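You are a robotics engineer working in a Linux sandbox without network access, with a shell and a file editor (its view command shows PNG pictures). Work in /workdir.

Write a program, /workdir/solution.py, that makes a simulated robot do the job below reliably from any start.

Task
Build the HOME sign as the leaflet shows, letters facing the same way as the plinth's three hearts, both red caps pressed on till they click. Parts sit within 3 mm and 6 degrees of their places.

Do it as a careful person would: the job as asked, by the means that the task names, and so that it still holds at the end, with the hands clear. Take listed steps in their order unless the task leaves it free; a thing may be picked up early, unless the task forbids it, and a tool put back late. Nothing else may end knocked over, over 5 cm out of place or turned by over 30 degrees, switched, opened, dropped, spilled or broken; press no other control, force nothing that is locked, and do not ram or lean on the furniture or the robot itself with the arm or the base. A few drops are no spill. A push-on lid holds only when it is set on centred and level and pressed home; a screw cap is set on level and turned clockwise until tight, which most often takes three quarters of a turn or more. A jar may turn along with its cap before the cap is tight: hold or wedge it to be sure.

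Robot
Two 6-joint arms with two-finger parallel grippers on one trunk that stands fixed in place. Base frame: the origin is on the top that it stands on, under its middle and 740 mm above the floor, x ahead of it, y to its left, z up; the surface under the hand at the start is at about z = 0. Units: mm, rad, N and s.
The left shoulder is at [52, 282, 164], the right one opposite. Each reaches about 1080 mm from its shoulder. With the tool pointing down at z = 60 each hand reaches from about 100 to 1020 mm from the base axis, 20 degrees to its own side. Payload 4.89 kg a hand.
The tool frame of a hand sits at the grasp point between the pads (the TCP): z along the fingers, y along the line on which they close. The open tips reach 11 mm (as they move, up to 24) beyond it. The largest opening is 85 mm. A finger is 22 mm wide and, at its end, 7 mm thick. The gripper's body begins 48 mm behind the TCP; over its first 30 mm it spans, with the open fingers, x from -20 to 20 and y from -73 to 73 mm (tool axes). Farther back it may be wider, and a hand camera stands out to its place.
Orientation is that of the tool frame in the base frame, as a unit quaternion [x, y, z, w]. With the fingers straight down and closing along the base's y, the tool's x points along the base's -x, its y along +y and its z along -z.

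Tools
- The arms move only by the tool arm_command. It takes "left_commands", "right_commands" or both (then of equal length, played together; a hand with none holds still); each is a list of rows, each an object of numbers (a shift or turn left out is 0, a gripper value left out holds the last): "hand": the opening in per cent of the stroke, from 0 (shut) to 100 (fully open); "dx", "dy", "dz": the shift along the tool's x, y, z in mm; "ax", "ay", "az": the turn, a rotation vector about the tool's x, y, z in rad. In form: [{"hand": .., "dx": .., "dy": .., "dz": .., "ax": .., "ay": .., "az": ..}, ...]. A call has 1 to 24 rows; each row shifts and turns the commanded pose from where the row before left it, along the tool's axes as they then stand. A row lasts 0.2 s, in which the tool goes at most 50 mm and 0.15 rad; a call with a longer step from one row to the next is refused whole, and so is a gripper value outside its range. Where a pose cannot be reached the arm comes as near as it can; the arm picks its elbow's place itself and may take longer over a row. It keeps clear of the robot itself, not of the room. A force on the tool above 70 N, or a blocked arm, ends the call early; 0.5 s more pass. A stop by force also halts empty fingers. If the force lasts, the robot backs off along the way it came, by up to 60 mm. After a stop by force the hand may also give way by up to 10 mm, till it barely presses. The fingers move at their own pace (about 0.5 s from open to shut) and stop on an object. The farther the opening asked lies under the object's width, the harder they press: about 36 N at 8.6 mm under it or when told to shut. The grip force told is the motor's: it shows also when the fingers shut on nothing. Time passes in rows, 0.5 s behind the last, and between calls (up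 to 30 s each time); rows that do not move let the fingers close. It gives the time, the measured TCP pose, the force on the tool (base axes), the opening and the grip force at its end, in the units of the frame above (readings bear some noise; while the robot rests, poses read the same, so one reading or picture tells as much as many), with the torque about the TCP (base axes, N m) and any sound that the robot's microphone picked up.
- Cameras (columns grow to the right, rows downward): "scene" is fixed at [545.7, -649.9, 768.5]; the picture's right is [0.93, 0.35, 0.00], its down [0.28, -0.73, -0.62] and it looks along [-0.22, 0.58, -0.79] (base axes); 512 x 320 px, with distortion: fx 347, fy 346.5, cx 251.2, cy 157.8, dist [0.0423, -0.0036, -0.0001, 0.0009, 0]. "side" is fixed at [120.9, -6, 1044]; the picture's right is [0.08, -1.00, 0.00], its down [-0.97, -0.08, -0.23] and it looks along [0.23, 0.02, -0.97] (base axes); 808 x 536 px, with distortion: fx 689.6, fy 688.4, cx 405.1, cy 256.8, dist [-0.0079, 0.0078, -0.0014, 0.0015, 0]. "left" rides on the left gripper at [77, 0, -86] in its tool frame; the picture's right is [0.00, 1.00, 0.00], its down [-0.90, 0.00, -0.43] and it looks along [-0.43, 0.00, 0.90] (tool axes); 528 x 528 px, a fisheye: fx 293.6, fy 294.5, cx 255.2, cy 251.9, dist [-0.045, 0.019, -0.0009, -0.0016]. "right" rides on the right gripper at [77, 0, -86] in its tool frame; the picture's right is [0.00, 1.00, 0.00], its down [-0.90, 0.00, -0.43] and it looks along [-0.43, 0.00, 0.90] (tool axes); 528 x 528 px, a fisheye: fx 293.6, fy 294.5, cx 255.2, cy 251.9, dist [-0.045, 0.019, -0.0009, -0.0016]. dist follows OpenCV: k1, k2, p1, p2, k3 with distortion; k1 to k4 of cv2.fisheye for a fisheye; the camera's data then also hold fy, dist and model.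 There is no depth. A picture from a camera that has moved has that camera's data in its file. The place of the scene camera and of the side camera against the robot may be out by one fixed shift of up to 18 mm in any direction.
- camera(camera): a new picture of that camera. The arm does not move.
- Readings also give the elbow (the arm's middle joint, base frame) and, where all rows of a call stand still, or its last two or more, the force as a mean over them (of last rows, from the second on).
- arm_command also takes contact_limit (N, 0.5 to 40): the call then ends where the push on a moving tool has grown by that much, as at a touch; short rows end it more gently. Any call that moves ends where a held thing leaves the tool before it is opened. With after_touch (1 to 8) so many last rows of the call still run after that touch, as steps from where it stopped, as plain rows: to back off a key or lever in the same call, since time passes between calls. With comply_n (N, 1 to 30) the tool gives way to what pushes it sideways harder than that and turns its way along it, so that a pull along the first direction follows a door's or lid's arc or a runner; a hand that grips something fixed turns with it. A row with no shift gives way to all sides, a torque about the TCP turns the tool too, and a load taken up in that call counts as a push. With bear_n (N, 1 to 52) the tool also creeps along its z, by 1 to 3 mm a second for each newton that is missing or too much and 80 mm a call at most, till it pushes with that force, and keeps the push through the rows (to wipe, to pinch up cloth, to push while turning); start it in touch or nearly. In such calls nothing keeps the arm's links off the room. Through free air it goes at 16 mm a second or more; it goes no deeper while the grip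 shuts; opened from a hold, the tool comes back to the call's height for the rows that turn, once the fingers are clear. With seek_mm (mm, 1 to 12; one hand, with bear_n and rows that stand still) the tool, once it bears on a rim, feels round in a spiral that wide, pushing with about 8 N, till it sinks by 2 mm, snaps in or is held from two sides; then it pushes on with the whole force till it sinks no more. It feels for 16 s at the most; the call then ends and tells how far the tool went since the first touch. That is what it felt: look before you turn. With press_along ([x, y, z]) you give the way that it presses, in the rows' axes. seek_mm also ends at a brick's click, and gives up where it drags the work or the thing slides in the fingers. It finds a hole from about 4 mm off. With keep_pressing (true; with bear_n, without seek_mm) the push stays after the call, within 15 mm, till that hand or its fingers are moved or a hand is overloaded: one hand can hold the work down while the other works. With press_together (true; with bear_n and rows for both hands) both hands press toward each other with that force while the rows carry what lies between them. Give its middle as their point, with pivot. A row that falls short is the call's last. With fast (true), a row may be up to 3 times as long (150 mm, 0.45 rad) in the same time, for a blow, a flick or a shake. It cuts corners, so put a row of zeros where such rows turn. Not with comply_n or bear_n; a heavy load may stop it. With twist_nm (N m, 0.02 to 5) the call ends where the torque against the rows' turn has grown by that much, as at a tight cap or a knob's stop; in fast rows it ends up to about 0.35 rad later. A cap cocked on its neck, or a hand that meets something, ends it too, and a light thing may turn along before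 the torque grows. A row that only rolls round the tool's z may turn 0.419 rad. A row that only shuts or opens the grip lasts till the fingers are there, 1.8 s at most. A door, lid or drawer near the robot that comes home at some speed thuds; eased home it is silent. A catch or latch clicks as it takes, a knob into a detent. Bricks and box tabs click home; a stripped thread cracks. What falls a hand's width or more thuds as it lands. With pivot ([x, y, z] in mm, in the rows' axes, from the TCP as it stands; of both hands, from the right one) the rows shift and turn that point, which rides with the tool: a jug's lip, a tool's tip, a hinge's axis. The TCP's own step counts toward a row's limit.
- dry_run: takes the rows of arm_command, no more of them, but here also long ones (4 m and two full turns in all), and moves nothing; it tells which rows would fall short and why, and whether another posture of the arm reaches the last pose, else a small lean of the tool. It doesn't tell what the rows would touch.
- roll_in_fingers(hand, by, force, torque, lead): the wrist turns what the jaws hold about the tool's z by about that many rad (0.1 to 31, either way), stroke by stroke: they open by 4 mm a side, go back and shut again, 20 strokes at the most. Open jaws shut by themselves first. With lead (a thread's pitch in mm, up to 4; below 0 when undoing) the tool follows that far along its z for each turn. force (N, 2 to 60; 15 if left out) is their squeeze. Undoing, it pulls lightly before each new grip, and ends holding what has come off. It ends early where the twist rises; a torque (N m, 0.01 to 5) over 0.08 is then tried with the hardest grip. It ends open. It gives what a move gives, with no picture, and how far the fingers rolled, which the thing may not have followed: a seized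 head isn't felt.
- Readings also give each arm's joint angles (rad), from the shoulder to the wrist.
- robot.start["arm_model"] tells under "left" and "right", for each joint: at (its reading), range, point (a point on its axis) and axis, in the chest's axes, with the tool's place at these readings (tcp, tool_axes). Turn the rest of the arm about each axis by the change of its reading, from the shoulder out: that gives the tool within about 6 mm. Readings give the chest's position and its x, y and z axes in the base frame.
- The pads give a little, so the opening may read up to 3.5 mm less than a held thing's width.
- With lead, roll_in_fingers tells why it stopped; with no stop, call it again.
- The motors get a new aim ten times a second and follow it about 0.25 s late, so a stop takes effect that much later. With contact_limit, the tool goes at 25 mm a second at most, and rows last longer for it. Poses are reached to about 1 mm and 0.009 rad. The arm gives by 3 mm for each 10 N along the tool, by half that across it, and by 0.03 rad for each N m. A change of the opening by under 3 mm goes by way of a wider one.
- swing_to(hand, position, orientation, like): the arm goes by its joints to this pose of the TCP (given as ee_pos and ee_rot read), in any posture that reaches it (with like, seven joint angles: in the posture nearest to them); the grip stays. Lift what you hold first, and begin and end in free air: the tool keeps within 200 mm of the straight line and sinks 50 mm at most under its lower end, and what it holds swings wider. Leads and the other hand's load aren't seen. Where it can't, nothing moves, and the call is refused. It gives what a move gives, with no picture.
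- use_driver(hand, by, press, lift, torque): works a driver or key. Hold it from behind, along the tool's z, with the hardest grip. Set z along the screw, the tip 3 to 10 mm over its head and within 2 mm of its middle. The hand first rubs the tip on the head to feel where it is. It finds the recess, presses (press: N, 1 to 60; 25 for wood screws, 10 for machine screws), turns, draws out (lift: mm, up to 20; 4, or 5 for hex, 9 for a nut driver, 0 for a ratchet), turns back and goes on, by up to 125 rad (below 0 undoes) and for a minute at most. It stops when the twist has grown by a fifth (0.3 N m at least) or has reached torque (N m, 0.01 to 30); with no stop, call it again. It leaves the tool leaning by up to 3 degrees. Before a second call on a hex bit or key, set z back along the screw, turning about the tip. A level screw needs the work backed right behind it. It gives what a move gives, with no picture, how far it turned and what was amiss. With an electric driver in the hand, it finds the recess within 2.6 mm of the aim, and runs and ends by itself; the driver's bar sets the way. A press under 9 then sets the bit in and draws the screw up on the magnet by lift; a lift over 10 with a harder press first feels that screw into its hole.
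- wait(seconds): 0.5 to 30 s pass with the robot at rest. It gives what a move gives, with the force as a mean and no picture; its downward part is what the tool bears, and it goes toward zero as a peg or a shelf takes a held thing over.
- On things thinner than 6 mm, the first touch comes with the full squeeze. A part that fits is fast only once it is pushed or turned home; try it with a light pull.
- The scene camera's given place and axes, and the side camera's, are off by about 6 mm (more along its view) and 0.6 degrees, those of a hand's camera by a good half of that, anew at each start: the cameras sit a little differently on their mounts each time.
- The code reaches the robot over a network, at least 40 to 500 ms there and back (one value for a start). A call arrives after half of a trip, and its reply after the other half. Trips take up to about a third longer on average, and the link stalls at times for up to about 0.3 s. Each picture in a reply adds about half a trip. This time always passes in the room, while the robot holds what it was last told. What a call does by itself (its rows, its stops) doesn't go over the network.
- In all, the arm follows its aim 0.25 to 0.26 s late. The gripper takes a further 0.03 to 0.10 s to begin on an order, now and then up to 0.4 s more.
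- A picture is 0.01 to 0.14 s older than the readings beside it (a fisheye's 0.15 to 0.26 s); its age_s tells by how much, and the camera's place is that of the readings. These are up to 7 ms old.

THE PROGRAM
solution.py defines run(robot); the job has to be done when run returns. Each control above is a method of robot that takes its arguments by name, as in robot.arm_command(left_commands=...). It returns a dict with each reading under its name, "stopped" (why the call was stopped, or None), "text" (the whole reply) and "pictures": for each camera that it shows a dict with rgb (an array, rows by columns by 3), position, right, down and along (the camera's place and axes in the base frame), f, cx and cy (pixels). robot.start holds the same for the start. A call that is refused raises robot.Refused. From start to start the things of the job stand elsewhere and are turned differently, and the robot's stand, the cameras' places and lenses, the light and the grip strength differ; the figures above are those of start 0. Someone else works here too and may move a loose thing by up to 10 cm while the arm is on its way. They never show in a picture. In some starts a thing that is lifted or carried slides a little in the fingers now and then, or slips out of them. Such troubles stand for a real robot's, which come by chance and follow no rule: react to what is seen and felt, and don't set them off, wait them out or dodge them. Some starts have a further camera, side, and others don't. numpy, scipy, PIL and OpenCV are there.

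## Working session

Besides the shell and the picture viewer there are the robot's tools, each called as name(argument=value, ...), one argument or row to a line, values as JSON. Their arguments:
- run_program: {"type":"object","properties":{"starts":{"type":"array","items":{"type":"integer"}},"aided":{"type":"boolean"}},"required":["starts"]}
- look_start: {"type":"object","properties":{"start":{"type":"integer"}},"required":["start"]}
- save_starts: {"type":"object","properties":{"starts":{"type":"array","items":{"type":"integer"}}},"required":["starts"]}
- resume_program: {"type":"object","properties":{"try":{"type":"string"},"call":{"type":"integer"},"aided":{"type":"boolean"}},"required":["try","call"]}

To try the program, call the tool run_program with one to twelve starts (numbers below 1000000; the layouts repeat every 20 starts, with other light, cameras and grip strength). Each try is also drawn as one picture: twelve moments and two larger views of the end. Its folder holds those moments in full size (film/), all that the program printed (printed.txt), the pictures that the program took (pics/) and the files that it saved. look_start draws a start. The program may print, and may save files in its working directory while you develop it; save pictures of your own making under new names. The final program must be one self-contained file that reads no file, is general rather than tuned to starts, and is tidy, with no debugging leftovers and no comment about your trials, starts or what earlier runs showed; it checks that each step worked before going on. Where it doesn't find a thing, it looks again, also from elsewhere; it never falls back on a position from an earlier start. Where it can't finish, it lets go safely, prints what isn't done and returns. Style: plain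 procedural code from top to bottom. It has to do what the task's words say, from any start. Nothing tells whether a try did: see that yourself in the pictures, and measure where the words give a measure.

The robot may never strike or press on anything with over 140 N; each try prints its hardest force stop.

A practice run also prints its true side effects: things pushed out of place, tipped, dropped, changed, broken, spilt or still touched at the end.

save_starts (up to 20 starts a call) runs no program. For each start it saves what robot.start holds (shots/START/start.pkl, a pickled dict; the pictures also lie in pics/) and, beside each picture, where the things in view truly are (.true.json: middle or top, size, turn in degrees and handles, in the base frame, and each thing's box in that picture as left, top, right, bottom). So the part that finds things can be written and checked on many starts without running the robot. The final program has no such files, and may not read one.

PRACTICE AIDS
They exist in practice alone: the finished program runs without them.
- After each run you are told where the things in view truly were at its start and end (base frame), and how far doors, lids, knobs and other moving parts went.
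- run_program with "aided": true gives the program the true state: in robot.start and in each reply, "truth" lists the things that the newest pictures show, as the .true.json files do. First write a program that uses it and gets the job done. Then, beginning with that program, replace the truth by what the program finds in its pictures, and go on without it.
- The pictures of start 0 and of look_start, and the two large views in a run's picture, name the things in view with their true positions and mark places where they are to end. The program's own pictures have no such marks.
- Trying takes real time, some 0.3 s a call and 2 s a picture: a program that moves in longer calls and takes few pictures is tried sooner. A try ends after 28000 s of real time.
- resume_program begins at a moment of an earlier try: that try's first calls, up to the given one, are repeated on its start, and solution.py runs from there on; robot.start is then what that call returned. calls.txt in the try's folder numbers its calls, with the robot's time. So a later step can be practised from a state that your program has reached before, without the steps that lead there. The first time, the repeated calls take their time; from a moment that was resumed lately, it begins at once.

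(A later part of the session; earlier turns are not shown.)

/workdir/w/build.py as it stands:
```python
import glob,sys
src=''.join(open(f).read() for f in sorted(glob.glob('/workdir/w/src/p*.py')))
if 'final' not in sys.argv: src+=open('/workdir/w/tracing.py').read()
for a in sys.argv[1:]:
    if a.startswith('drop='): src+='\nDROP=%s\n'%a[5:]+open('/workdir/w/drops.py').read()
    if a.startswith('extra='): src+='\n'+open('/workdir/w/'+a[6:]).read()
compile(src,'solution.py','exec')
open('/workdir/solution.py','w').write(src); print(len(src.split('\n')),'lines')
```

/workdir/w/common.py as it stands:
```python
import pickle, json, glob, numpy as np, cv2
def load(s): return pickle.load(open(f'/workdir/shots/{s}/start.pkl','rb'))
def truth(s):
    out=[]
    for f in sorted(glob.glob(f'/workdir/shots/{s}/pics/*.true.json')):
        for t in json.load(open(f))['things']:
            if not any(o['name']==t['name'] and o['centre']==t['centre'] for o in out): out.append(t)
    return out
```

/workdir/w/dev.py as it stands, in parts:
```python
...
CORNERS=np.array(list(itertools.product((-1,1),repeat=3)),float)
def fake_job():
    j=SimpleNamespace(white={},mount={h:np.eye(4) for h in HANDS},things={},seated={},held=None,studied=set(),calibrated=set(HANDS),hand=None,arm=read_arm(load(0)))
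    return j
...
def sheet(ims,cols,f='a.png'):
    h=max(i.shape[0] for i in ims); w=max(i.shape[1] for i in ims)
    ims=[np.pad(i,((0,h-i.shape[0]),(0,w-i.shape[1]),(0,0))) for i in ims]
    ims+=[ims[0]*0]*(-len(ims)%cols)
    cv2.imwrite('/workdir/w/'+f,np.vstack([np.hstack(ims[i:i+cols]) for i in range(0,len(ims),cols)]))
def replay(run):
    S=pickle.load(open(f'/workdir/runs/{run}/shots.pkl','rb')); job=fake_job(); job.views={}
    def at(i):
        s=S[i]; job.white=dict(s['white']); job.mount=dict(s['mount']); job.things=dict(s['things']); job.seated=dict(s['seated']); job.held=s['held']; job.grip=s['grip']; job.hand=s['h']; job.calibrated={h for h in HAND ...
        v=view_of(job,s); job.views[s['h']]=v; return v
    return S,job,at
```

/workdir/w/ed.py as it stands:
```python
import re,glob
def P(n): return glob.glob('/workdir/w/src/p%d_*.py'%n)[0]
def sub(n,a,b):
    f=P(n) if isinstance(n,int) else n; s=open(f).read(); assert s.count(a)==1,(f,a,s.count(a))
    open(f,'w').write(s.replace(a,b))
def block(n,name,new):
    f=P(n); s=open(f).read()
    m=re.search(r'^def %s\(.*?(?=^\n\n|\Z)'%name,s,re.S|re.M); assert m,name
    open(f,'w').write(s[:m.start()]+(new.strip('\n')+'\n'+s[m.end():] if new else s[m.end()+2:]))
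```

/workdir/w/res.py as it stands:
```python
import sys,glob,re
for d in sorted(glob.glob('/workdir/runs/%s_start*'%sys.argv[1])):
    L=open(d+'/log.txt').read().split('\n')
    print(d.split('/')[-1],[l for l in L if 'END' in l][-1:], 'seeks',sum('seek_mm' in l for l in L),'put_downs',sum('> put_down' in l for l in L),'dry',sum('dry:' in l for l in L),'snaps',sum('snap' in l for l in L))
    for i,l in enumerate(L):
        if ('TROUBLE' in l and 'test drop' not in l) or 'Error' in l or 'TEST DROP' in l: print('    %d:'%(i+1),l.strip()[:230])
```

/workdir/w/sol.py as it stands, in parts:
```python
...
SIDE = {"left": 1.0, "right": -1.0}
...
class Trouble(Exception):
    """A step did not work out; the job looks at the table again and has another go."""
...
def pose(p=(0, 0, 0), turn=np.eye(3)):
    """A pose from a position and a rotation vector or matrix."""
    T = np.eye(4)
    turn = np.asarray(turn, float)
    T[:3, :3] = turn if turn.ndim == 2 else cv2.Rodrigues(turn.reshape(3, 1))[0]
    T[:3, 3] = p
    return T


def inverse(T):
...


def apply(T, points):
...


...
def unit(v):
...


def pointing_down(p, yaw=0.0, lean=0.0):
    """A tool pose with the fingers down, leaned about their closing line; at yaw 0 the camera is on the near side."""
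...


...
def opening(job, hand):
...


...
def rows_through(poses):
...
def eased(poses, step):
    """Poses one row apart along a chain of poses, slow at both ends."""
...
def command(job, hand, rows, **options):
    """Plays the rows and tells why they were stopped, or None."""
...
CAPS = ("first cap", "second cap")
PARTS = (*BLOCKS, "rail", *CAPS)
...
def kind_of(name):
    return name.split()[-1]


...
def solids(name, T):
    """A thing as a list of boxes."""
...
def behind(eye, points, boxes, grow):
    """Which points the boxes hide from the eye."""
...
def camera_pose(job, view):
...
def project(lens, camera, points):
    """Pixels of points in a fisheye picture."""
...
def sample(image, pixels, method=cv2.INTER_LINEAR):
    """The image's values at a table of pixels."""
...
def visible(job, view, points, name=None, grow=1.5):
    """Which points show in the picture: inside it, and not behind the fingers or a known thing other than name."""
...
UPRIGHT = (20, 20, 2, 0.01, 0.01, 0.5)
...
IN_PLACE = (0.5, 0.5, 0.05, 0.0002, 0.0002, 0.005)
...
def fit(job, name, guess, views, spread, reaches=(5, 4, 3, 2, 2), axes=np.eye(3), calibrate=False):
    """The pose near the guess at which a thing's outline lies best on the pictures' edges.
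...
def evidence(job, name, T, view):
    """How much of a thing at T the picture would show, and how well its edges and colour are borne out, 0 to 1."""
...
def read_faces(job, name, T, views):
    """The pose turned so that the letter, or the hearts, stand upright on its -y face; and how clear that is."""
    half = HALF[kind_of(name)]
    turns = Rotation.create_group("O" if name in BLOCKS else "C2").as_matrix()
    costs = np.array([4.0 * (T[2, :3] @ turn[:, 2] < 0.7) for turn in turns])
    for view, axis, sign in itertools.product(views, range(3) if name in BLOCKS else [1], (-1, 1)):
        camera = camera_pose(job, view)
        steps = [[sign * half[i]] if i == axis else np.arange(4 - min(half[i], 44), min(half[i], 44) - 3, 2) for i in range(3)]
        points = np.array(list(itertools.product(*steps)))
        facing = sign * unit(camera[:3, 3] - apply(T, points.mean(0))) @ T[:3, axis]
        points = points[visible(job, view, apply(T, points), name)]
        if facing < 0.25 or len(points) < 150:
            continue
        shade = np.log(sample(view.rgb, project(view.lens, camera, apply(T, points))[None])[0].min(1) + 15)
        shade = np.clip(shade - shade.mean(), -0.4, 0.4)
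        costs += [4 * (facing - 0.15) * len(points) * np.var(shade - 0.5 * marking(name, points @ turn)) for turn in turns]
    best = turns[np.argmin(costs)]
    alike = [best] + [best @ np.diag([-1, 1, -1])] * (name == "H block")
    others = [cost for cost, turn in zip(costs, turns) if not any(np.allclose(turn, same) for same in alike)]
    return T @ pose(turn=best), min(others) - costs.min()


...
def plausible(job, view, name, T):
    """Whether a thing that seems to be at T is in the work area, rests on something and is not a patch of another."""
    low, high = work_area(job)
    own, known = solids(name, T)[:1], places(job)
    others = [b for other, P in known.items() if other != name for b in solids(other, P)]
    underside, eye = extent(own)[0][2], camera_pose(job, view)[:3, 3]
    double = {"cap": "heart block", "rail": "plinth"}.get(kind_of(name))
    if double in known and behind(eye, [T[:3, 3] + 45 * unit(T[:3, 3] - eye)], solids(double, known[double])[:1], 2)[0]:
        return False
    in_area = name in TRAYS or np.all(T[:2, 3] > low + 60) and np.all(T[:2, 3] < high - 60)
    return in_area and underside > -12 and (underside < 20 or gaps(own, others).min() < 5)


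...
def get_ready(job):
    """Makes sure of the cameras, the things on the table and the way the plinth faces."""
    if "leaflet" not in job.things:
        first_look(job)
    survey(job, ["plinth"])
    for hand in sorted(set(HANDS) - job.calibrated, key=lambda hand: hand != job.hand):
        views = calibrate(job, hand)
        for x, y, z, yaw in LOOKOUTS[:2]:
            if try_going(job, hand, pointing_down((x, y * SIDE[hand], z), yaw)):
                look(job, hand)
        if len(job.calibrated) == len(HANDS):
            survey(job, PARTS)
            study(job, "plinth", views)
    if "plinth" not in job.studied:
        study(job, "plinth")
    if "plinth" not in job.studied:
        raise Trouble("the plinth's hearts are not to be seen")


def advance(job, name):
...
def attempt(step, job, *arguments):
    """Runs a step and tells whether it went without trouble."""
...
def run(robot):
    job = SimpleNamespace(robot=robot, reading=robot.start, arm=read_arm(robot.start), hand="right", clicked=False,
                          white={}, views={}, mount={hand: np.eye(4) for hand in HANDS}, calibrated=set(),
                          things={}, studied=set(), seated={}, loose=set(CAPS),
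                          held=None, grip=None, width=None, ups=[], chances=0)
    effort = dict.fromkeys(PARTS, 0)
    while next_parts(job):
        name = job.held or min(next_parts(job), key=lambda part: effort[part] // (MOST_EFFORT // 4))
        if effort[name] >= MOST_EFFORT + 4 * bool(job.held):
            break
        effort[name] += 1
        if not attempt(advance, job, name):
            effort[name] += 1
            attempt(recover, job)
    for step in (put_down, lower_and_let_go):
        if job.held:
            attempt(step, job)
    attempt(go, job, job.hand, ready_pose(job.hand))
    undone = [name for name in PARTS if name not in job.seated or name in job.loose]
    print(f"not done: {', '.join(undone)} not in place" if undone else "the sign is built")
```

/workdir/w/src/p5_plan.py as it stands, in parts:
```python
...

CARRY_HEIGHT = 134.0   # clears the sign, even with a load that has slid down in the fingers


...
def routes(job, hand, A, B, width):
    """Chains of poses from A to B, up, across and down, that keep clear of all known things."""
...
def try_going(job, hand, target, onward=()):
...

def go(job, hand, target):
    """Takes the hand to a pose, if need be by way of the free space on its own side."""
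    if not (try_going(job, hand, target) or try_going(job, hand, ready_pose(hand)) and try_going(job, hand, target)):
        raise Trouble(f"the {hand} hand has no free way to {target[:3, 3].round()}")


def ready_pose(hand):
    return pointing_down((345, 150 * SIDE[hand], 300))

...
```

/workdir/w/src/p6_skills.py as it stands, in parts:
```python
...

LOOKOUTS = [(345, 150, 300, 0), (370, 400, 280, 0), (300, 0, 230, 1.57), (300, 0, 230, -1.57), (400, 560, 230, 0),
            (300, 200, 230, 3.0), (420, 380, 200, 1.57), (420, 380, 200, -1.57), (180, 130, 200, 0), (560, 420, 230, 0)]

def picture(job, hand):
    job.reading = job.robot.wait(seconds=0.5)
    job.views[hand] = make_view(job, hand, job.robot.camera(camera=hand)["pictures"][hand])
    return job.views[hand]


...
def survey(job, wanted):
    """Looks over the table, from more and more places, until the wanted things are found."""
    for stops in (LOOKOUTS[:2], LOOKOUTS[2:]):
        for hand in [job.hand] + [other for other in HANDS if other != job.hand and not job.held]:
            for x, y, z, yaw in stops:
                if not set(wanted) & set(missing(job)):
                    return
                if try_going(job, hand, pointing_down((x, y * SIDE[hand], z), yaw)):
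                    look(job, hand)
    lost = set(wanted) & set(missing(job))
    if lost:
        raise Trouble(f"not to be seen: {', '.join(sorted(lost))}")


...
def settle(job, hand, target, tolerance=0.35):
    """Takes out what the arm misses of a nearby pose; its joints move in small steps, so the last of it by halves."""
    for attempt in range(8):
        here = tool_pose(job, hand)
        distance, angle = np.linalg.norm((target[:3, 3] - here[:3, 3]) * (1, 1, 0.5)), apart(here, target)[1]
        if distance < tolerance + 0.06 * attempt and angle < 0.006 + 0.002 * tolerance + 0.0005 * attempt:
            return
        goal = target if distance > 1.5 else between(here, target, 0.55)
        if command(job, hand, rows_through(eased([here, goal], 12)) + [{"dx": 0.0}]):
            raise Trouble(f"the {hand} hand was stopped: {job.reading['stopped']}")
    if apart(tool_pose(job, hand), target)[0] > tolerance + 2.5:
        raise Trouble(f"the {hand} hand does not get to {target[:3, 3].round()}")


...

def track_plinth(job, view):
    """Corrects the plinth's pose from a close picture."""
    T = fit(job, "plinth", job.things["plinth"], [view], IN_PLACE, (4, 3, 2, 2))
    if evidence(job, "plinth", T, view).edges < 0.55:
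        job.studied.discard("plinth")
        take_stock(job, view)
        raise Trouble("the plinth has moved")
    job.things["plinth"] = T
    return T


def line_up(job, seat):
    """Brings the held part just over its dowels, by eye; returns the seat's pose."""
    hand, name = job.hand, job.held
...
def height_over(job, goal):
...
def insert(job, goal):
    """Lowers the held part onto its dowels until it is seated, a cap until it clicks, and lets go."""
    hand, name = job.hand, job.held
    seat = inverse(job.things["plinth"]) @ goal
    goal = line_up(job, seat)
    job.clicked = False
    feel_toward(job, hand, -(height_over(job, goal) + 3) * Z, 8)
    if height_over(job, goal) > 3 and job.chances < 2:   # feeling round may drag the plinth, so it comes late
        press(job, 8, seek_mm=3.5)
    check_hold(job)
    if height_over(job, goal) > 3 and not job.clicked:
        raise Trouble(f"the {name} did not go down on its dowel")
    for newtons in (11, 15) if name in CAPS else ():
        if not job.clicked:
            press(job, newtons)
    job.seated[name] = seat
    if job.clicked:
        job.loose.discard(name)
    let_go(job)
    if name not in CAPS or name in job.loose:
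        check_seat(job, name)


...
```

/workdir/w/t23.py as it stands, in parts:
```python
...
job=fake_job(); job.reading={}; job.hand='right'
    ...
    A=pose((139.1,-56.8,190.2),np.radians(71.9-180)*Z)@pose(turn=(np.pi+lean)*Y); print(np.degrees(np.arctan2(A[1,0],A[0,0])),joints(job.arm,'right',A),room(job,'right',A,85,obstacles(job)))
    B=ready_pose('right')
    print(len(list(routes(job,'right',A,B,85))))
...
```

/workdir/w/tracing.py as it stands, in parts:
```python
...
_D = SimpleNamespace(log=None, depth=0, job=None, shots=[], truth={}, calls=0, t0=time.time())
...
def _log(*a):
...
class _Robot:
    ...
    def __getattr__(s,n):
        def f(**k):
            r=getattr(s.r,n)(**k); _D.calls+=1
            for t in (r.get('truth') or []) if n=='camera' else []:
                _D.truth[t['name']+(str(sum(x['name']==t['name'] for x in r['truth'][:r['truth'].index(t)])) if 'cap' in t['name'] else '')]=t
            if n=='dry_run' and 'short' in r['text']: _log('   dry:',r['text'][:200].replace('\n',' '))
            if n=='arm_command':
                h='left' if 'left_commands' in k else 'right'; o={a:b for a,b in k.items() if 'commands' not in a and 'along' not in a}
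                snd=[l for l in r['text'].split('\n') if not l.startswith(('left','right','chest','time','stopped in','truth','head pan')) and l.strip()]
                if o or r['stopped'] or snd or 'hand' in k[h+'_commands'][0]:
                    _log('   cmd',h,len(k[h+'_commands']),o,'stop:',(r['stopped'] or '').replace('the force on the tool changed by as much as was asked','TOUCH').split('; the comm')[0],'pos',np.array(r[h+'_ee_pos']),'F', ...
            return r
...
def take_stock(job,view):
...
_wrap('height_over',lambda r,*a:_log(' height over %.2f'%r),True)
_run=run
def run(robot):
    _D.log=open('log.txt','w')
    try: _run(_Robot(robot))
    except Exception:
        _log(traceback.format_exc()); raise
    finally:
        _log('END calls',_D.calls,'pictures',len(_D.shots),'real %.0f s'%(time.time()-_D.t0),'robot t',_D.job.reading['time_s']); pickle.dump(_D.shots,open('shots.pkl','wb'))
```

```bash
cd /workdir/w; cat > e.py <<'E'
from ed import *
block(5,'go','''
def go(job, hand, target):
    """Takes the hand to a pose, if need be by way of a place in free air."""
    stops = (stop for stop in lookouts(hand) if any(routes(job, hand, stop, target, opening(job, hand))))
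    while not try_going(job, hand, target):
        if not any(try_going(job, hand, stop) for stop in stops):
            raise Trouble(f"the {hand} hand has no free way to {target[:3, 3].round()}")
''')
block(5,'ready_pose','''
def lookouts(hand):
    return [pointing_down((x, y * SIDE[hand], z), yaw * SIDE[hand]) for x, y, z, yaw in LOOKOUTS]


def ready_pose(hand):
    return lookouts(hand)[0]
''')
s=open(P(6)).read(); a=s.index('LOOKOUTS = ['); b=s.index('def picture'); L=s[a:b].rstrip('\n')+'\n'
open(P(6),'w').write(s[:a].rstrip('\n')+'\n\n'+s[b:])
sub(5,'''has slid down in the fingers
''','''has slid down in the fingers
'''+L)
sub(6,'''    for stops in (LOOKOUTS[:2], LOOKOUTS[2:]):''','''    for stretch in (slice(0, 2), slice(2, None)):''')
sub(6,'''            for x, y, z, yaw in stops:''','''            for stop in lookouts(hand)[stretch]:''')
sub(6,'''                if try_going(job, hand, pointing_down((x, y * SIDE[hand], z), yaw)):''','''                if try_going(job, hand, stop):''')
sub(7,'''        for x, y, z, yaw in LOOKOUTS[:2]:
            if try_going(job, hand, pointing_down((x, y * SIDE[hand], z), yaw)):''','''        for stop in lookouts(hand)[:2]:
            if try_going(job, hand, stop):''')
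sub(6,'''        if command(job, hand, rows_through(eased([here, goal], 12)) + [{"dx": 0.0}]):''','''        if command(job, hand, rows_through(eased([here, goal], 12)) + [{"dx": 0.0}], contact_limit=12):''')
block(6,'track_plinth','''
def track_plinth(job, view):
    """Corrects the plinth's pose from a close picture, unless the hand's load hides it."""
    T = fit(job, "plinth", job.things["plinth"], [view], IN_PLACE, (4, 3, 2, 2))
    found = evidence(job, "plinth", T, view)
    if found.edges >= 0.55:
        job.things["plinth"] = T
    elif found.shown > 0.05:
        job.studied.discard("plinth")
        take_stock(job, view)
        raise Trouble("the plinth has moved")
    return job.things["plinth"]
''')
sub(6,'''    if height_over(job, goal) > 3 and not job.clicked:
        raise Trouble(f"the {name} did not go down on its dowel")''','''    if not -2 < height_over(job, goal) < 3 and not job.clicked:
        job.studied.discard("plinth")
        raise Trouble(f"the {name} did not go onto its dowel")''')
sub(4,'''    costs = np.array([4.0 * (T[2, :3] @ turn[:, 2] < 0.7) for turn in turns])
''','''    costs = np.array([4.0 * (T[2, :3] @ turn[:, 2] < 0.7) for turn in turns])
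    if name == "plinth":   # where its hearts are hidden, it faces about as it did before
        costs += [10 * (job.heading @ T[:3, :3] @ turn[:, 0] < -0.7) for turn in turns]
''')
sub(7,'''        raise Trouble("the plinth's hearts are not to be seen")
''','''        raise Trouble("the plinth's hearts are not to be seen")
    job.heading = job.things["plinth"][:3, 0]
''')
sub(7,'things={}, studied=set(),','things={}, studied=set(), heading=np.zeros(3),')
sub(4,'''    double = {"cap": "heart block", "rail": "plinth"}.get(kind_of(name))
    if double in known and behind(eye, [T[:3, 3] + 45 * unit(T[:3, 3] - eye)], solids(double, known[double])[:1], 2)[0]:
        return False
''','''    alike = {"cap": ("heart block", *CAPS), "rail": ("plinth",)}.get(kind_of(name), ())
    doubles = [solids(other, known[other])[0] for other in alike if other != name and other in known]
    if doubles and behind(eye, [T[:3, 3] + 45 * unit(T[:3, 3] - eye)], doubles, 2)[0]:
        return False
''')
sub(7,'''    effort = dict.fromkeys(PARTS, 0)
''','''    effort, troubles_in_a_row = dict.fromkeys(PARTS, 0), 0
''')
sub(7,'''        effort[name] += 1
        if not attempt(advance, job, name):
            effort[name] += 1
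            attempt(recover, job)
''','''        troubles_in_a_row = 0 if attempt(advance, job, name) else troubles_in_a_row + 1
        effort[name] += 1 + bool(troubles_in_a_row)
        if troubles_in_a_row:
            attempt(recover, job)
        if troubles_in_a_row > 1:
            attempt(go, job, job.hand, ready_pose(job.hand))
''')
sub('tracing.py',"""if 'commands' not in a and 'along' not in a}""","""if 'commands' not in a and 'along' not in a and b!=12}""")
sub('dev.py',"hand=None,","hand=None,heading=np.zeros(3),")
E
python3 e.py; sed -n 1,12p src/p5_plan.py; sed -n 1,10p src/p6_skills.py; cat >> t23.py <<'E'
def set_tool(job,h,T,w=85):
    job.reading.update({h+'_ee_pos':T[:3,3],h+'_ee_rot':Rotation.from_matrix(T[:3,:3]).as_quat(),h+'_grip_width':w})
sol.rehearse=lambda *a:'ok'
def follow(job,h,poses,step=0): print('  ->',poses[-1][:3,3]); set_tool(job,h,poses[-1],opening(job,h))
sol.follow=follow
set_tool(job,'right',A); go(job,'right',B)
E
python3 t23.py | tail -3
```

```text
# ---------------------------------------------------------------- finding ways

CARRY_HEIGHT = 134.0   # clears the sign, even with a load that has slid down in the fingers
LOOKOUTS = [(345, 150, 300, 0), (370, 400, 280, 0), (300, 0, 230, 1.57), (300, 0, 230, -1.57), (400, 560, 230, 0),
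            (300, 200, 230, 3.0), (420, 380, 200, 1.57), (420, 380, 200, -1.57), (180, 130, 200, 0), (560, 420, 230, 0)]


def obstacles(job, but=None):
    """Boxes of the table, of what lies beyond the work area, and of all known things but the held and the named one."""
    low, high = work_area(job)


# ---------------------------------------------------------------- looking about

def picture(job, hand):
    job.reading = job.robot.wait(seconds=0.5)
    job.views[hand] = make_view(job, hand, job.robot.camera(camera=hand)["pictures"][hand])
    return job.views[hand]


[145. 138. 151. 146. 123. 136. 162. 152. 141. 183. -45.  -2. 122.] [18  6  6 18  9  9  9 18 18 19 19  1 18] 17
  -> [300.   0. 230.]
  -> [ 345. -150.  300.]
```

```bash
cd /workdir/w; cat > e.py <<'E'
from ed import *
sub(5,'''    while not try_going(job, hand, target):
        if not any(try_going(job, hand, stop) for stop in stops):
            raise Trouble(f"the {hand} hand has no free way to {target[:3, 3].round()}")
''','''    for detours_left in (2, 1, 0):
        if try_going(job, hand, target):
            return
        if not (detours_left and any(try_going(job, hand, stop) for stop in stops)):
            raise Trouble(f"the {hand} hand has no free way to {target[:3, 3].round()}")
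''')
sub('tracing.py',"""_run=run
""","""_run=run
def attempt(step,job,*a):
    try: step(job,*a); return True
    except Trouble as e:
        if not hasattr(e,'logged'): _log('!! TROUBLE',e)
        return False
""")
sub('tracing.py',"pickle.dump(_D.shots,open('shots.pkl','wb'))","[pickle.dump(_D.shots[i:i+35],open('shots%02d.pkl'%(i//35),'wb')) for i in range(0,len(_D.shots),35)]")
sub('dev.py',"S=pickle.load(open(f'/workdir/runs/{run}/shots.pkl','rb'));","S=[s for f in sorted(glob.glob(f'/workdir/runs/{run}/shots*.pkl')) for s in pickle.load(open(f,'rb'))];")
E
python3 e.py; cd ..; python3 w/build.py drop=PARTS; df -h . | tail -1; du -sh runs
```

```text
1718 lines
/dev/vda        252G  1.8G   80G   3% /
313M	runs
```

run_program(
  starts=[123,124,132,134,138,135,137,139],
  aided=true,
)

```text
start 123: the program ran to its end; ended at 1762 s after 924 calls; force stops 0; side effects: none; picture: runs/018_start123/film.png
truly, at the start (base frame, mm): sign plinth middle [224.0, -92.0, 50.0], turned -4.0 degrees; black letter block middle [470.0, 63.0, 27.0], turned -71.0 degrees; white letter block middle [383.0, 244.0, 27.0], turned 27.0 degrees; blue letter block middle [402.0, 148.0, 27.0], turned 98.0 degrees; purple letter block middle [280.0, 84.0, 27.0], turned -73.0 degrees; sign rail middle [327.0, -370.0, 18.0], turned 162.0 degrees; red dowel cap middle [315.0, -198.0, 10.0], turned -85.0 degrees; red dowel cap middle [202.0, -519.0, 15.0], turned -133.0 degrees; sign leaflet middle [645.0, -125.0, 133.0], turned -90.0 degrees; letter tray middle [357.0, 167.0, 8.0], turned -90.0 degrees; rail tray middle [349.0, -426.0, 8.0], turned -95.0 degrees
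truly, at the end (base frame, mm): sign plinth middle [224.0, -91.0, 50.0], turned -5.0 degrees; black letter block middle [146.0, -86.0, 56.0], turned -5.0 degrees; white letter block middle [198.0, -90.0, 56.0], turned -4.0 degrees; blue letter block middle [249.0, -93.0, 56.0], turned -5.0 degrees; purple letter block middle [302.0, -98.0, 56.0], turned -4.0 degrees; sign rail middle [225.0, -91.0, 84.0], turned 175.0 degrees; red dowel cap middle [146.0, -85.0, 101.0], turned 21.0 degrees; red dowel cap middle [302.0, -98.0, 101.0], turned -91.0 degrees; letter tray middle [357.0, 167.0, 8.0], turned -90.0 degrees
the sign is built

start 124: the program ran to its end; ended at 5843 s after 3209 calls; force stops 0; side effects: none; picture: runs/018_start124/film.png
truly, at the start (base frame, mm): sign plinth middle [336.0, 3.0, 50.0], turned -77.0 degrees; black letter block middle [210.0, -21.0, 22.0], turned -90.0 degrees; white letter block middle [447.0, 214.0, 27.0], turned -116.0 degrees; blue letter block middle [241.0, 420.0, 27.0], turned 11.0 degrees; purple letter block middle [218.0, 348.0, 27.0], turned 88.0 degrees; sign rail middle [283.0, -310.0, 11.0], turned 90.0 degrees; red dowel cap middle [396.0, -287.0, 15.0], turned -117.0 degrees; red dowel cap middle [408.0, -349.0, 15.0], turned 8.0 degrees; sign leaflet middle [628.0, -111.0, 133.0], turned -86.0 degrees; rail tray middle [336.0, -293.0, 8.0], turned -92.0 degrees
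truly, at the end (base frame, mm): sign plinth middle [337.0, 1.0, 50.0], turned -77.0 degrees; black letter block middle [319.0, 77.0, 56.0], turned 103.0 degrees; white letter block middle [698.0, 64.0, 25.0], turned -55.0 degrees; blue letter block middle [343.0, -24.0, 56.0], turned -77.0 degrees; purple letter block middle [355.0, -74.0, 56.0], turned -77.0 degrees; sign rail middle [283.0, -310.0, 11.0], turned 90.0 degrees; red dowel cap middle [396.0, -287.0, 15.0], turned -117.0 degrees; red dowel cap middle [408.0, -349.0, 15.0], turned 8.0 degrees; letter tray middle [325.0, 321.0, 8.0], turned -92.0 degrees; sign leaflet middle [628.0, -111.0, 133.0], turned -86.0 degrees
not done: heart block, rail, first cap, second cap not in place

start 132: the program ran to its end; ended at 1457 s after 855 calls; force stops 0; side effects: none; picture: runs/018_start132/film.png
truly, at the start (base frame, mm): sign plinth middle [191.0, -100.0, 50.0], turned 121.0 degrees; black letter block middle [372.0, 323.0, 27.0], turned 153.0 degrees; white letter block middle [377.0, 240.0, 27.0], turned 60.0 degrees; blue letter block middle [416.0, -10.0, 22.0], turned 145.0 degrees; purple letter block middle [299.0, 288.0, 27.0], turned -96.0 degrees; sign rail middle [310.0, -395.0, 19.0], turned -90.0 degrees; red dowel cap middle [361.0, -328.0, 15.0], turned 165.0 degrees; red dowel cap middle [357.0, -125.0, 10.0], turned -51.0 degrees; sign leaflet middle [588.0, -105.0, 133.0], turned -90.0 degrees; letter tray middle [298.0, 223.0, 8.0], turned -86.0 degrees; rail tray middle [300.0, -395.0, 8.0], turned -90.0 degrees
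truly, at the end (base frame, mm): sign plinth middle [190.0, -100.0, 50.0], turned 121.0 degrees; black letter block middle [230.0, -167.0, 56.0], turned -59.0 degrees; white letter block middle [204.0, -122.0, 56.0], turned 121.0 degrees; blue letter block middle [177.0, -78.0, 56.0], turned 121.0 degrees; purple letter block middle [151.0, -32.0, 56.0], turned 121.0 degrees; sign rail middle [190.0, -99.0, 84.0], turned -59.0 degrees; red dowel cap middle [230.0, -167.0, 101.0], turned 141.0 degrees; red dowel cap middle [150.0, -33.0, 101.0], turned -21.0 degrees; sign leaflet middle [588.0, -105.0, 133.0], turned -90.0 degrees; rail tray middle [300.0, -395.0, 8.0], turned -90.0 degrees
the sign is built

start 134: the program ran to its end; ended at 1644 s after 915 calls; force stops 0; side effects: none; picture: runs/018_start134/film.png
truly, at the start (base frame, mm): sign plinth middle [265.0, -105.0, 50.0], turned -90.0 degrees; black letter block middle [160.0, -89.0, 22.0], turned 107.0 degrees; white letter block middle [429.0, -99.0, 22.0], turned 1.0 degrees; blue letter block middle [145.0, -2.0, 22.0], turned 82.0 degrees; purple letter block middle [262.0, 289.0, 27.0], turned 86.0 degrees; sign rail middle [322.0, -400.0, 19.0], turned -90.0 degrees; red dowel cap middle [187.0, -215.0, 10.0], turned -7.0 degrees; red dowel cap middle [282.0, -506.0, 15.0], turned -160.0 degrees; sign leaflet middle [588.0, -105.0, 133.0], turned -90.0 degrees; rail tray middle [312.0, -400.0, 8.0], turned -90.0 degrees; letter tray middle [276.0, 202.0, 8.0], turned -90.0 degrees
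truly, at the end (base frame, mm): sign plinth middle [265.0, -105.0, 50.0], turned -90.0 degrees; black letter block middle [265.0, -27.0, 56.0], turned 90.0 degrees; white letter block middle [264.0, -79.0, 56.0], turned -90.0 degrees; blue letter block middle [264.0, -131.0, 56.0], turned -90.0 degrees; purple letter block middle [265.0, -184.0, 56.0], turned -90.0 degrees; sign rail middle [265.0, -106.0, 84.0], turned -90.0 degrees; red dowel cap middle [265.0, -27.0, 101.0], turned -103.0 degrees; red dowel cap middle [265.0, -183.0, 101.0], turned 178.0 degrees; sign leaflet middle [588.0, -105.0, 133.0], turned -90.0 degrees; rail tray middle [312.0, -400.0, 8.0], turned -89.0 degrees
the sign is built

start 138: the program ran to its end; ended at 1597 s after 780 calls; force stops 0; side effects: none; picture: runs/018_start138/film.png
truly, at the start (base frame, mm): sign plinth middle [315.0, -55.0, 50.0], turned -90.0 degrees; black letter block middle [451.0, 293.0, 27.0], turned -79.0 degrees; white letter block middle [200.0, -45.0, 22.0], turned -29.0 degrees; blue letter block middle [431.0, 62.0, 22.0], turned -19.0 degrees; purple letter block middle [393.0, 365.0, 27.0], turned -152.0 degrees; sign rail middle [279.0, -324.0, 11.0], turned -47.0 degrees; red dowel cap middle [456.0, -192.0, 10.0], turned 121.0 degrees; red dowel cap middle [418.0, -427.0, 15.0], turned -178.0 degrees; sign leaflet middle [632.0, -86.0, 133.0], turned -90.0 degrees; rail tray middle [336.0, -372.0, 8.0], turned -94.0 degrees; letter tray middle [328.0, 284.0, 8.0], turned -78.0 degrees
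truly, at the end (base frame, mm): sign plinth middle [315.0, -55.0, 50.0], turned -90.0 degrees; black letter block middle [315.0, 23.0, 56.0], turned 90.0 degrees; white letter block middle [315.0, -29.0, 56.0], turned -90.0 degrees; blue letter block middle [315.0, -81.0, 56.0], turned -90.0 degrees; purple letter block middle [316.0, -132.0, 56.0], turned -85.0 degrees; sign rail middle [315.0, -55.0, 84.0], turned -90.0 degrees; red dowel cap middle [315.0, 23.0, 101.0], turned 119.0 degrees; red dowel cap middle [315.0, -133.0, 101.0], turned 68.0 degrees; letter tray middle [328.0, 284.0, 8.0], turned -78.0 degrees; sign leaflet middle [632.0, -86.0, 133.0], turned -90.0 degrees
the sign is built

start 135: the program ran to its end; ended at 1492 s after 831 calls; force stops 0; side effects: none; picture: runs/018_start135/film.png
truly, at the start (base frame, mm): sign plinth middle [432.0, -4.0, 50.0], turned 114.0 degrees; black letter block middle [275.0, 124.0, 22.0], turned 146.0 degrees; white letter block middle [282.0, 337.0, 27.0], turned 86.0 degrees; blue letter block middle [157.0, 14.0, 22.0], turned 174.0 degrees; purple letter block middle [456.0, 434.0, 27.0], turned -171.0 degrees; sign rail middle [190.0, -84.0, 6.0], turned 22.0 degrees; red dowel cap middle [225.0, -247.0, 15.0], turned 29.0 degrees; red dowel cap middle [230.0, 64.0, 10.0], turned -79.0 degrees; sign leaflet middle [642.0, -7.0, 133.0], turned -89.0 degrees; letter tray middle [337.0, 325.0, 8.0], turned -85.0 degrees; rail tray middle [350.0, -295.0, 8.0], turned -90.0 degrees
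truly, at the end (base frame, mm): sign plinth middle [432.0, -4.0, 50.0], turned 114.0 degrees; black letter block middle [463.0, -76.0, 56.0], turned 113.0 degrees; white letter block middle [442.0, -28.0, 56.0], turned 114.0 degrees; blue letter block middle [421.0, 19.0, 56.0], turned 113.0 degrees; purple letter block middle [400.0, 67.0, 56.0], turned 113.0 degrees; sign rail middle [432.0, -4.0, 84.0], turned 114.0 degrees; red dowel cap middle [463.0, -76.0, 101.0], turned 32.0 degrees; red dowel cap middle [401.0, 67.0, 101.0], turned -147.0 degrees; rail tray middle [350.0, -295.0, 8.0], turned -90.0 degrees; sign leaflet middle [642.0, -7.0, 133.0], turned -89.0 degrees
the sign is built

start 137: the program ran to its end; ended at 1696 s after 927 calls; force stops 0; side effects: none; picture: runs/018_start137/film.png
truly, at the start (base frame, mm): sign plinth middle [243.0, -173.0, 50.0], turned -180.0 degrees; black letter block middle [336.0, 166.0, 27.0], turned -63.0 degrees; white letter block middle [447.0, -222.0, 22.0], turned -72.0 degrees; blue letter block middle [211.0, 184.0, 27.0], turned -28.0 degrees; purple letter block middle [416.0, 209.0, 27.0], turned -18.0 degrees; sign rail middle [378.0, -529.0, 16.0], turned 151.0 degrees; red dowel cap middle [431.0, -157.0, 10.0], turned -116.0 degrees; red dowel cap middle [159.0, -286.0, 10.0], turned -31.0 degrees; sign leaflet middle [646.0, -171.0, 133.0], turned -89.0 degrees; letter tray middle [331.0, 122.0, 8.0], turned -80.0 degrees; rail tray middle [344.0, -493.0, 8.0], turned -100.0 degrees
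truly, at the end (base frame, mm): sign plinth middle [243.0, -173.0, 50.0], turned -180.0 degrees; black letter block middle [321.0, -172.0, 56.0], turned 180.0 degrees; white letter block middle [268.0, -173.0, 56.0], turned -180.0 degrees; blue letter block middle [217.0, -172.0, 56.0], turned 180.0 degrees; purple letter block middle [164.0, -173.0, 56.0], turned -180.0 degrees; sign rail middle [243.0, -173.0, 84.0], turned 0.0 degrees; red dowel cap middle [165.0, -173.0, 101.0], turned 27.0 degrees; red dowel cap middle [321.0, -173.0, 101.0], turned -64.0 degrees; sign leaflet middle [646.0, -171.0, 133.0], turned -89.0 degrees; letter tray middle [331.0, 122.0, 8.0], turned -80.0 degrees
the sign is built

start 139: the program ran to its end; ended at 4398 s after 1684 calls; force stops 0; side effects: none; picture: runs/018_start139/film.png
truly, at the start (base frame, mm): sign plinth middle [320.0, -18.0, 50.0], turned -89.0 degrees; black letter block middle [377.0, 214.0, 27.0], turned -88.0 degrees; white letter block middle [400.0, 289.0, 27.0], turned 85.0 degrees; blue letter block middle [480.0, 64.0, 22.0], turned -44.0 degrees; purple letter block middle [259.0, 359.0, 27.0], turned -117.0 degrees; sign rail middle [144.0, -127.0, 6.0], turned -125.0 degrees; red dowel cap middle [384.0, -395.0, 15.0], turned 20.0 degrees; red dowel cap middle [224.0, 40.0, 10.0], turned 0.0 degrees; letter tray middle [351.0, 306.0, 8.0], turned -89.0 degrees; sign leaflet middle [640.0, 65.0, 133.0], turned -90.0 degrees; rail tray middle [349.0, -324.0, 8.0], turned -83.0 degrees
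truly, at the end (base frame, mm): sign plinth middle [320.0, -18.0, 50.0], turned -89.0 degrees; black letter block middle [319.0, 60.0, 56.0], turned 91.0 degrees; white letter block middle [320.0, 8.0, 56.0], turned -89.0 degrees; blue letter block middle [321.0, -45.0, 56.0], turned -93.0 degrees; purple letter block middle [322.0, -96.0, 56.0], turned -89.0 degrees; sign rail middle [320.0, -18.0, 84.0], turned -89.0 degrees; red dowel cap middle [319.0, 60.0, 101.0], turned 148.0 degrees; red dowel cap middle [30.0, 59.0, 10.0], turned 146.0 degrees; rail tray middle [350.0, -324.0, 8.0], turned -83.0 degrees; sign leaflet middle [641.0, 65.0, 133.0], turned -90.0 degrees
not done: first cap not in place
```

```bash
cd /workdir/w; cat > t18.py <<'E'
from dev import *
import os
def face(job,v,T,axis):
    g=np.linspace(-26,26,209); u,w=np.meshgrid(g,-g)
    P={'front':np.dstack([u,0*u-22,w]),'top':np.dstack([u,w,0*u+22])}[axis]
    return sample(v.rgb,project(v.lens,camera_pose(job,v),apply(T,P)),cv2.INTER_CUBIC)
tp={0:[],180:[]};fr={0:[],180:[]}
for run in sorted(glob.glob('/workdir/runs/018_start*')):
    run=os.path.basename(run); S,job,at=replay(run)
    for i,s in enumerate(S[:150]):
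        t=[t for t in s['truth'] if t['name']=='black letter block']
        if not t or s['held']=='H block' or not any(abs(s['mount'][s['h']]-np.eye(4)).ravel()>0): continue
        t=t[0]; T=s['things'].get('H block')
        if t['tilt'] not in (0,180) or T is None or T[2,2]<.99 or np.linalg.norm(T[:3,3]-t['centre'])>2: continue
        eye=apply(inverse(T),s['pic']['position'])
        if np.linalg.norm(eye)>230: continue
        v=at(i); T=fit(job,'H block',T,[v],UPRIGHT)
        if visible(job,v,apply(T,CORNERS*(20,20,0)+22.5*Z),'H block').all():
            F=face(job,v,T,'top'); tp[t['tilt']].append(F/np.median(F[30:-30,30:-30])*110)
print({k:len(x) for k,x in tp.items()})
ims=[np.mean(tp[k],0) for k in (0,180)]+[x for k in (0,180) for x in tp[k][::max(1,len(tp[k])//3)][:3]]
sheet([cv2.resize(np.clip(i[...,::-1],0,255).astype(np.uint8),None,fx=1.3,fy=1.3) for i in ims],4)
for im in ims[:2]: print((im[...,1]<55).sum()**.5/4/np.pi**.5)
E
python3 t18.py; python3 res.py 018 | cut -c1-170 | grep -v "TEST DROP" | awk '{k=$0; sub(/^ *[0-9]+: /,"",k); if(k==p){c++}else{if(c)print "      x" c+1; c=0; print}; p=k}' | head -70
```

```text
{0: 27, 180: 18}
4.714022584715297
4.596500701125707
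018_start123 ['END calls 924 pictures 130 real 1952 s robot t 1761.7'] seeks 0 put_downs 4 dry 7 snaps 2
    343: !! TROUBLE the fingers met something on their way to the rail
      x3
018_start124 ['END calls 3209 pictures 629 real 5260 s robot t 5843.1'] seeks 0 put_downs 5 dry 9 snaps 0
    87: !! TROUBLE the fingers did not get the H block
      x3
    243: !! TROUBLE not to be seen: heart block
      x2
    322: !! TROUBLE the heart block is not where it was
    357: !! TROUBLE not to be seen: heart block
      x3
    513: !! TROUBLE the right hand did not arrive: stopped in row 19 (right hand): the held thing left the tool; the commanded pose is now the measured one
    681: !! TROUBLE not to be seen: heart block
      x8
    938: !! TROUBLE the views of the heart block do not agree
    973: !! TROUBLE not to be seen: heart block
      x11
    1359: !! TROUBLE the views of the heart block do not agree
018_start132 ['END calls 855 pictures 126 real 1611 s robot t 1457.1'] seeks 0 put_downs 6 dry 0 snaps 2
    192: !! TROUBLE the M block is not where it was
018_start134 ['END calls 915 pictures 135 real 1784 s robot t 1644.0'] seeks 0 put_downs 7 dry 1 snaps 2
018_start135 ['END calls 831 pictures 126 real 1596 s robot t 1492.1'] seeks 0 put_downs 6 dry 0 snaps 2
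018_start137 ['END calls 927 pictures 140 real 1975 s robot t 1696.1'] seeks 0 put_downs 6 dry 0 snaps 2
    125: !! TROUBLE the right hand did not arrive: stopped in row 8 (right hand): the held thing left the tool; the commanded pose is now the measured one
    275: !! TROUBLE the left hand did not arrive: stopped in row 9 (left hand): the held thing left the tool; the commanded pose is now the measured one
    459: !! TROUBLE the rail did not go onto its dowel
018_start138 ['END calls 780 pictures 112 real 1508 s robot t 1597.0'] seeks 0 put_downs 4 dry 4 snaps 2
    220: !! TROUBLE the left hand did not arrive: it fell short
018_start139 ['END calls 1684 pictures 236 real 18346 s robot t 4397.4'] seeks 0 put_downs 10 dry 112 snaps 1
    562: !! TROUBLE no hand gets a grip on the first cap
      x5
    665: !! TROUBLE the right hand did not arrive: stopped in row 3 (right hand): the held thing left the tool; the commanded pose is now the measured one
    725: !! TROUBLE no hand gets a grip on the first cap
```

View /workdir/w/a.png

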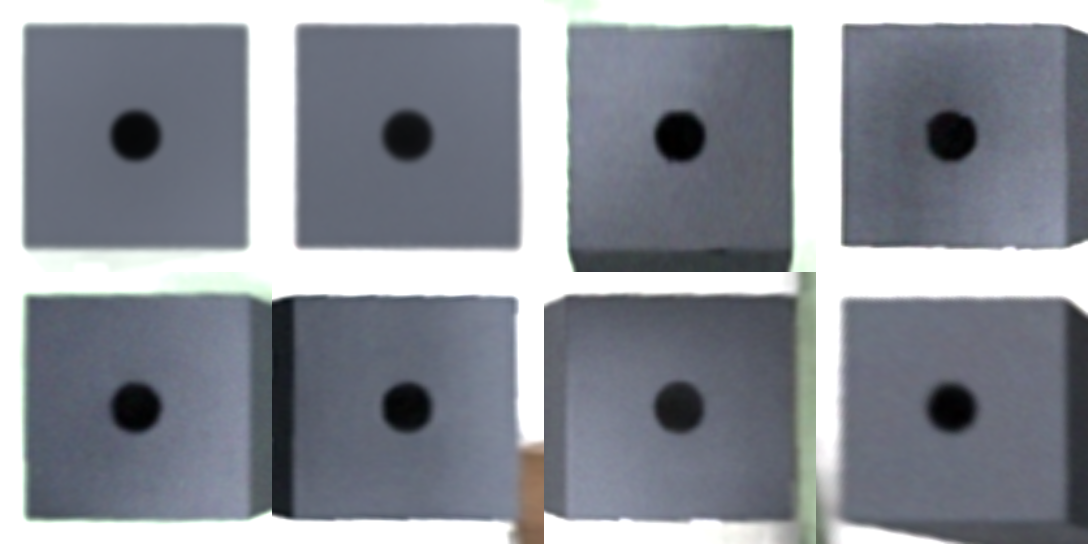

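```bash
cd /workdir; L=runs/018_start124/log.txt; sed -n 72,88p $L | cut -c1-200; echo ...; grep -n "heart" $L | head -40 | cut -c1-190
```

```text
     picture 23 left T(299.8 182.8 86.2|y44.8 t0.1)
     faces [T(273.0 155.6 29.0|y-82.0 t89.9),0.00]
     picture 24 left T(236.6 171.2 86.8|y157.5 t0.1)
     faces [T(273.2 155.6 29.2|y98.1 t90.0),0.00]
     picture 25 left T(244.8 127.3 87.6|y-135.0 t0.3)
     faces [T(273.3 155.6 29.3|y97.7 t89.8),0.00]
   studied H block T(273.3 155.6 29.3|y97.7 t89.8) err [0.32 0.55 0.29] yaw -0.3 (true tilt 90) [0.84, 0.82, 0.83, 0.85]
     cmd left 1 {} stop:  pos [244.8 127.3  87.6] F [ 0.   1.1 -0.3] w 54.5 t 228.0
  > pick  H block plan(left T(292.6 152.8 57.7|y-160.0 t48.9) w44 gap5 grip[-9.    0.   33.23]) {'chances': 0} @126
     picture 26 left T(330.4 151.6 90.7|y-159.9 t49.1)
     settle 0.7 calls 2 from [10.77 -0.35  9.53] to [-0.13  0.35 -0.87] mrad [ 2.97 -2.56 -2.23]
       cmd left 9 {'contact_limit': 6} stop:  pos [292.6 153.2  58.6] F [-0.4  0.1  0.1] w 54.5 t 238.4
     settle 0.4 calls 5 from [0.11 0.57 1.08] to [0.41 0.37 0.18] mrad [-0.13  1.35  1.66]
       cmd left 1 {} stop:  pos [293.  152.7  57.8] F [ 0.6 -0.6  3.2] w 47.1 t 244.7
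       cmd left 1 {} stop:  pos [293.1 152.8  56.7] F [ 0.8 -0.6 -0.2] w 54.0 t 245.7
    !! TROUBLE the fingers did not get the H block
> recover   @138
...
23:  stock: heart block new T(449.5 217.6 25.0|y65.2 t0.2) err [ 2.5   3.59 -2.04] yaw -178.8 (true tilt 0)
194:> fetch  heart block  @306
195:  > study  heart block  @306
199:   studied heart block T(447.9 214.3 26.9|y-115.2 t0.2) err [ 0.88  0.3  -0.1 ] yaw 0.8 (true tilt 0) [0.95, 0.87]
201:  > pick  heart block plan(left T(447.9 214.3 42.1|y64.8 t0.1) w44 gap8 grip[-0.    0.   15.23]) {'chances': 4} @318
207:!! TEST DROP heart block f 0.59 T(379.4 99.5 167.4|y-92.3 t10.6)
214:> survey  [heart block]  @334
243:  !! TROUBLE not to be seen: heart block
247:> survey  [heart block]  @427
277:  !! TROUBLE not to be seen: heart block
281:> survey  [heart block]  @520
312:    stock: heart block new T(667.5 111.5 55.0|y33.3 t14.0) err [-30.52  47.48  29.99] yaw 88.3 (true tilt 180)
313:> fetch  heart block  @606
314:  > study  heart block  @606
321:      stock: LOST heart block T(667.5 111.5 55.0|y33.3 t14.0)
322:    !! TROUBLE the heart block is not where it was
326:> survey  [heart block]  @637
357:  !! TROUBLE not to be seen: heart block
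361:> survey  [heart block]  @730
394:  !! TROUBLE not to be seen: heart block
398:> survey  [heart block]  @823
429:  !! TROUBLE not to be seen: heart block
654:> survey  [heart block]  @1235
681:  !! TROUBLE not to be seen: heart block
685:> survey  [heart block]  @1326
712:  !! TROUBLE not to be seen: heart block
716:> survey  [heart block]  @1419
744:  !! TROUBLE not to be seen: heart block
748:> survey  [heart block]  @1512
776:  !! TROUBLE not to be seen: heart block
780:> survey  [heart block]  @1605
808:  !! TROUBLE not to be seen: heart block
812:> survey  [heart block]  @1698
840:  !! TROUBLE not to be seen: heart block
844:> survey  [heart block]  @1791
874:  !! TROUBLE not to be seen: heart block
878:> survey  [heart block]  @1884
906:  !! TROUBLE not to be seen: heart block
910:> survey  [heart block]  @1977
928:    stock: heart block new T(664.9 114.8 56.4|y33.6 t16.2) err [-33.14  50.76  31.43] yaw 88.6 (true tilt 180)
```

```bash
cd /workdir; L=runs/018_start139/log.txt; grep -n "first cap" $L | sed -n 1,60p | grep -v "> study\|> fetch" | head -32 | cut -c1-190; sed -n 520,562p $L | grep dry | cut -c1-220 | head -5; grep -n -B12 "TROUBLE the fingers met" runs/018_start123/log.txt | grep "studied\|pick\|cmd.*limit" | cut -c1-200
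```

```text
18:  stock: first cap new T(224.0 39.4 12.3|y10.1 t0.0) err [ 0.05 -0.65  2.32] yaw 10.1 (true tilt 0)
475:    stock: first cap from T(224.0 40.4 10.3|y7.5 t0.1) T(143.0 48.2 12.8|y-2.7 t0.0) err [-3.03  3.22  2.79] yaw 145.3 (true tilt 103)
511:   studied first cap T(145.6 45.3 10.3|y40.6 t77.0) err [-0.35  0.3   0.26] yaw -171.4 (true tilt 103) [0.99, 0.99]
513:  > pick  first cap plan(left T(152.7 37.0 27.7|y130.6 t32.0) w22 gap8 grip[ 0.    0.   20.53]) {'chances': 0} @829
527:    stock: first cap new T(193.4 35.9 10.8|y4.3 t0.0) err [-0.56 -0.1   0.77] yaw 11.3 (true tilt 0)
532:   studied first cap T(193.9 36.3 10.5|y160.0 t0.0) err [-0.08  0.31  0.49] yaw 167.0 (true tilt 0) [0.99, 0.98]
534:  > pick  first cap plan(left T(193.9 36.3 26.7|y-35.0 t0.0) w22 gap8 grip[ 0.   -0.   16.24]) {'chances': 4} @865
540:!! TEST DROP first cap f 0.88 T(308.7 54.6 157.3|y166.2 t20.8)
546:> survey  [first cap]  @885
553:    stock: first cap new T(26.3 58.1 12.8|y5.4 t0.0) err [-3.68 -0.91  2.77] yaw -140.6 (true tilt 103)
561:   studied first cap T(29.0 59.0 10.3|y136.2 t77.1) err [-0.98  0.03  0.29] yaw -9.8 (true tilt 103) [1.0, 1.0]
562:  !! TROUBLE no hand gets a grip on the first cap
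571:   studied first cap T(29.0 59.5 11.0|y136.4 t77.0) err [-0.97  0.53  0.99] yaw -9.6 (true tilt 103) [0.98, 0.99]
576:  !! TROUBLE no hand gets a grip on the first cap
594:   studied first cap T(29.0 59.1 10.4|y136.3 t77.5) err [-1.03  0.07  0.4 ] yaw -9.7 (true tilt 103) [0.97, 0.99]
595:  !! TROUBLE no hand gets a grip on the first cap
606:   studied first cap T(29.1 59.4 10.6|y136.7 t77.9) err [-0.85  0.38  0.58] yaw -9.3 (true tilt 103) [0.99, 0.99]
607:  !! TROUBLE no hand gets a grip on the first cap
626:   studied first cap T(28.9 59.1 10.5|y136.1 t77.6) err [-1.09  0.15  0.45] yaw -9.9 (true tilt 103) [0.98, 1.0]
627:  !! TROUBLE no hand gets a grip on the first cap
724:   studied first cap T(28.9 59.2 10.4|y136.1 t78.0) err [-1.1   0.22  0.43] yaw -9.9 (true tilt 103) [1.0, 0.99]
725:  !! TROUBLE no hand gets a grip on the first cap
735:   studied first cap T(28.9 59.8 11.2|y136.4 t76.0) err [-1.13  0.76  1.19] yaw -9.6 (true tilt 103) [0.99, 0.98]
740:  !! TROUBLE no hand gets a grip on the first cap
750:   studied first cap T(29.0 59.3 10.6|y136.6 t77.4) err [-0.98  0.26  0.55] yaw -9.4 (true tilt 103) [0.98, 1.0]
751:  !! TROUBLE no hand gets a grip on the first cap
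770:   studied first cap T(28.9 59.4 10.8|y136.0 t77.4) err [-1.08  0.37  0.81] yaw -10.0 (true tilt 103) [0.98, 0.98]
775:  !! TROUBLE no hand gets a grip on the first cap
794:   studied first cap T(28.9 59.6 11.5|y135.8 t76.6) err [-1.14  0.6   1.48] yaw -10.2 (true tilt 103) [0.98, 0.98]
799:  !! TROUBLE no hand gets a grip on the first cap
808:   studied first cap T(29.0 59.0 10.1|y136.7 t77.5) err [-1.04 -0.    0.1 ] yaw -9.3 (true tilt 103) [0.99, 1.0]
809:  !! TROUBLE no hand gets a grip on the first cap
337-   studied rail T(343.3 -312.5 11.2|y0.2 t0.3) err [-0.69  0.53  0.22] yaw -179.8 (true tilt 180) [0.83, 0.97]
339-  > pick  rail plan(right T(313.3 -312.4 31.3|y-179.8 t0.3) w26 gap3 grip[-30.     0.    20.07]) {'chances': 4} @570
342-       cmd right 6 {'contact_limit': 6} stop: stopped in row 6 (right hand): TOUCH pos [ 313.4 -313.4   33.6] F [ 0.3  0.1 -0.1] w 31.9 t 1112.8
352-   studied rail T(343.4 -312.6 10.6|y0.2 t0.5) err [-0.6   0.37 -0.38] yaw -179.8 (true tilt 180) [0.86, 0.96]
354-  > pick  rail plan(right T(295.4 -312.6 30.7|y-179.8 t0.5) w26 gap3 grip[-48.     0.    20.07]) {'chances': 4} @596
357-       cmd right 5 {'contact_limit': 6} stop: stopped in row 5 (right hand): TOUCH pos [ 295.2 -312.7   33.6] F [-1.1  0.1  0.7] w 31.7 t 1158.1
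367-   studied rail T(343.5 -312.5 10.7|y0.2 t0.4) err [-0.5   0.5  -0.27] yaw -179.8 (true tilt 180) [0.85, 0.96]
369-  > pick  rail plan(right T(295.5 -312.5 30.8|y-179.8 t0.4) w26 gap3 grip[-48.     0.    20.07]) {'chances': 4} @620
372-       cmd right 6 {'contact_limit': 6} stop: stopped in row 6 (right hand): TOUCH pos [ 295.1 -312.3   33.4] F [0.  1.1 0.2] w 31.8 t 1207.7
```

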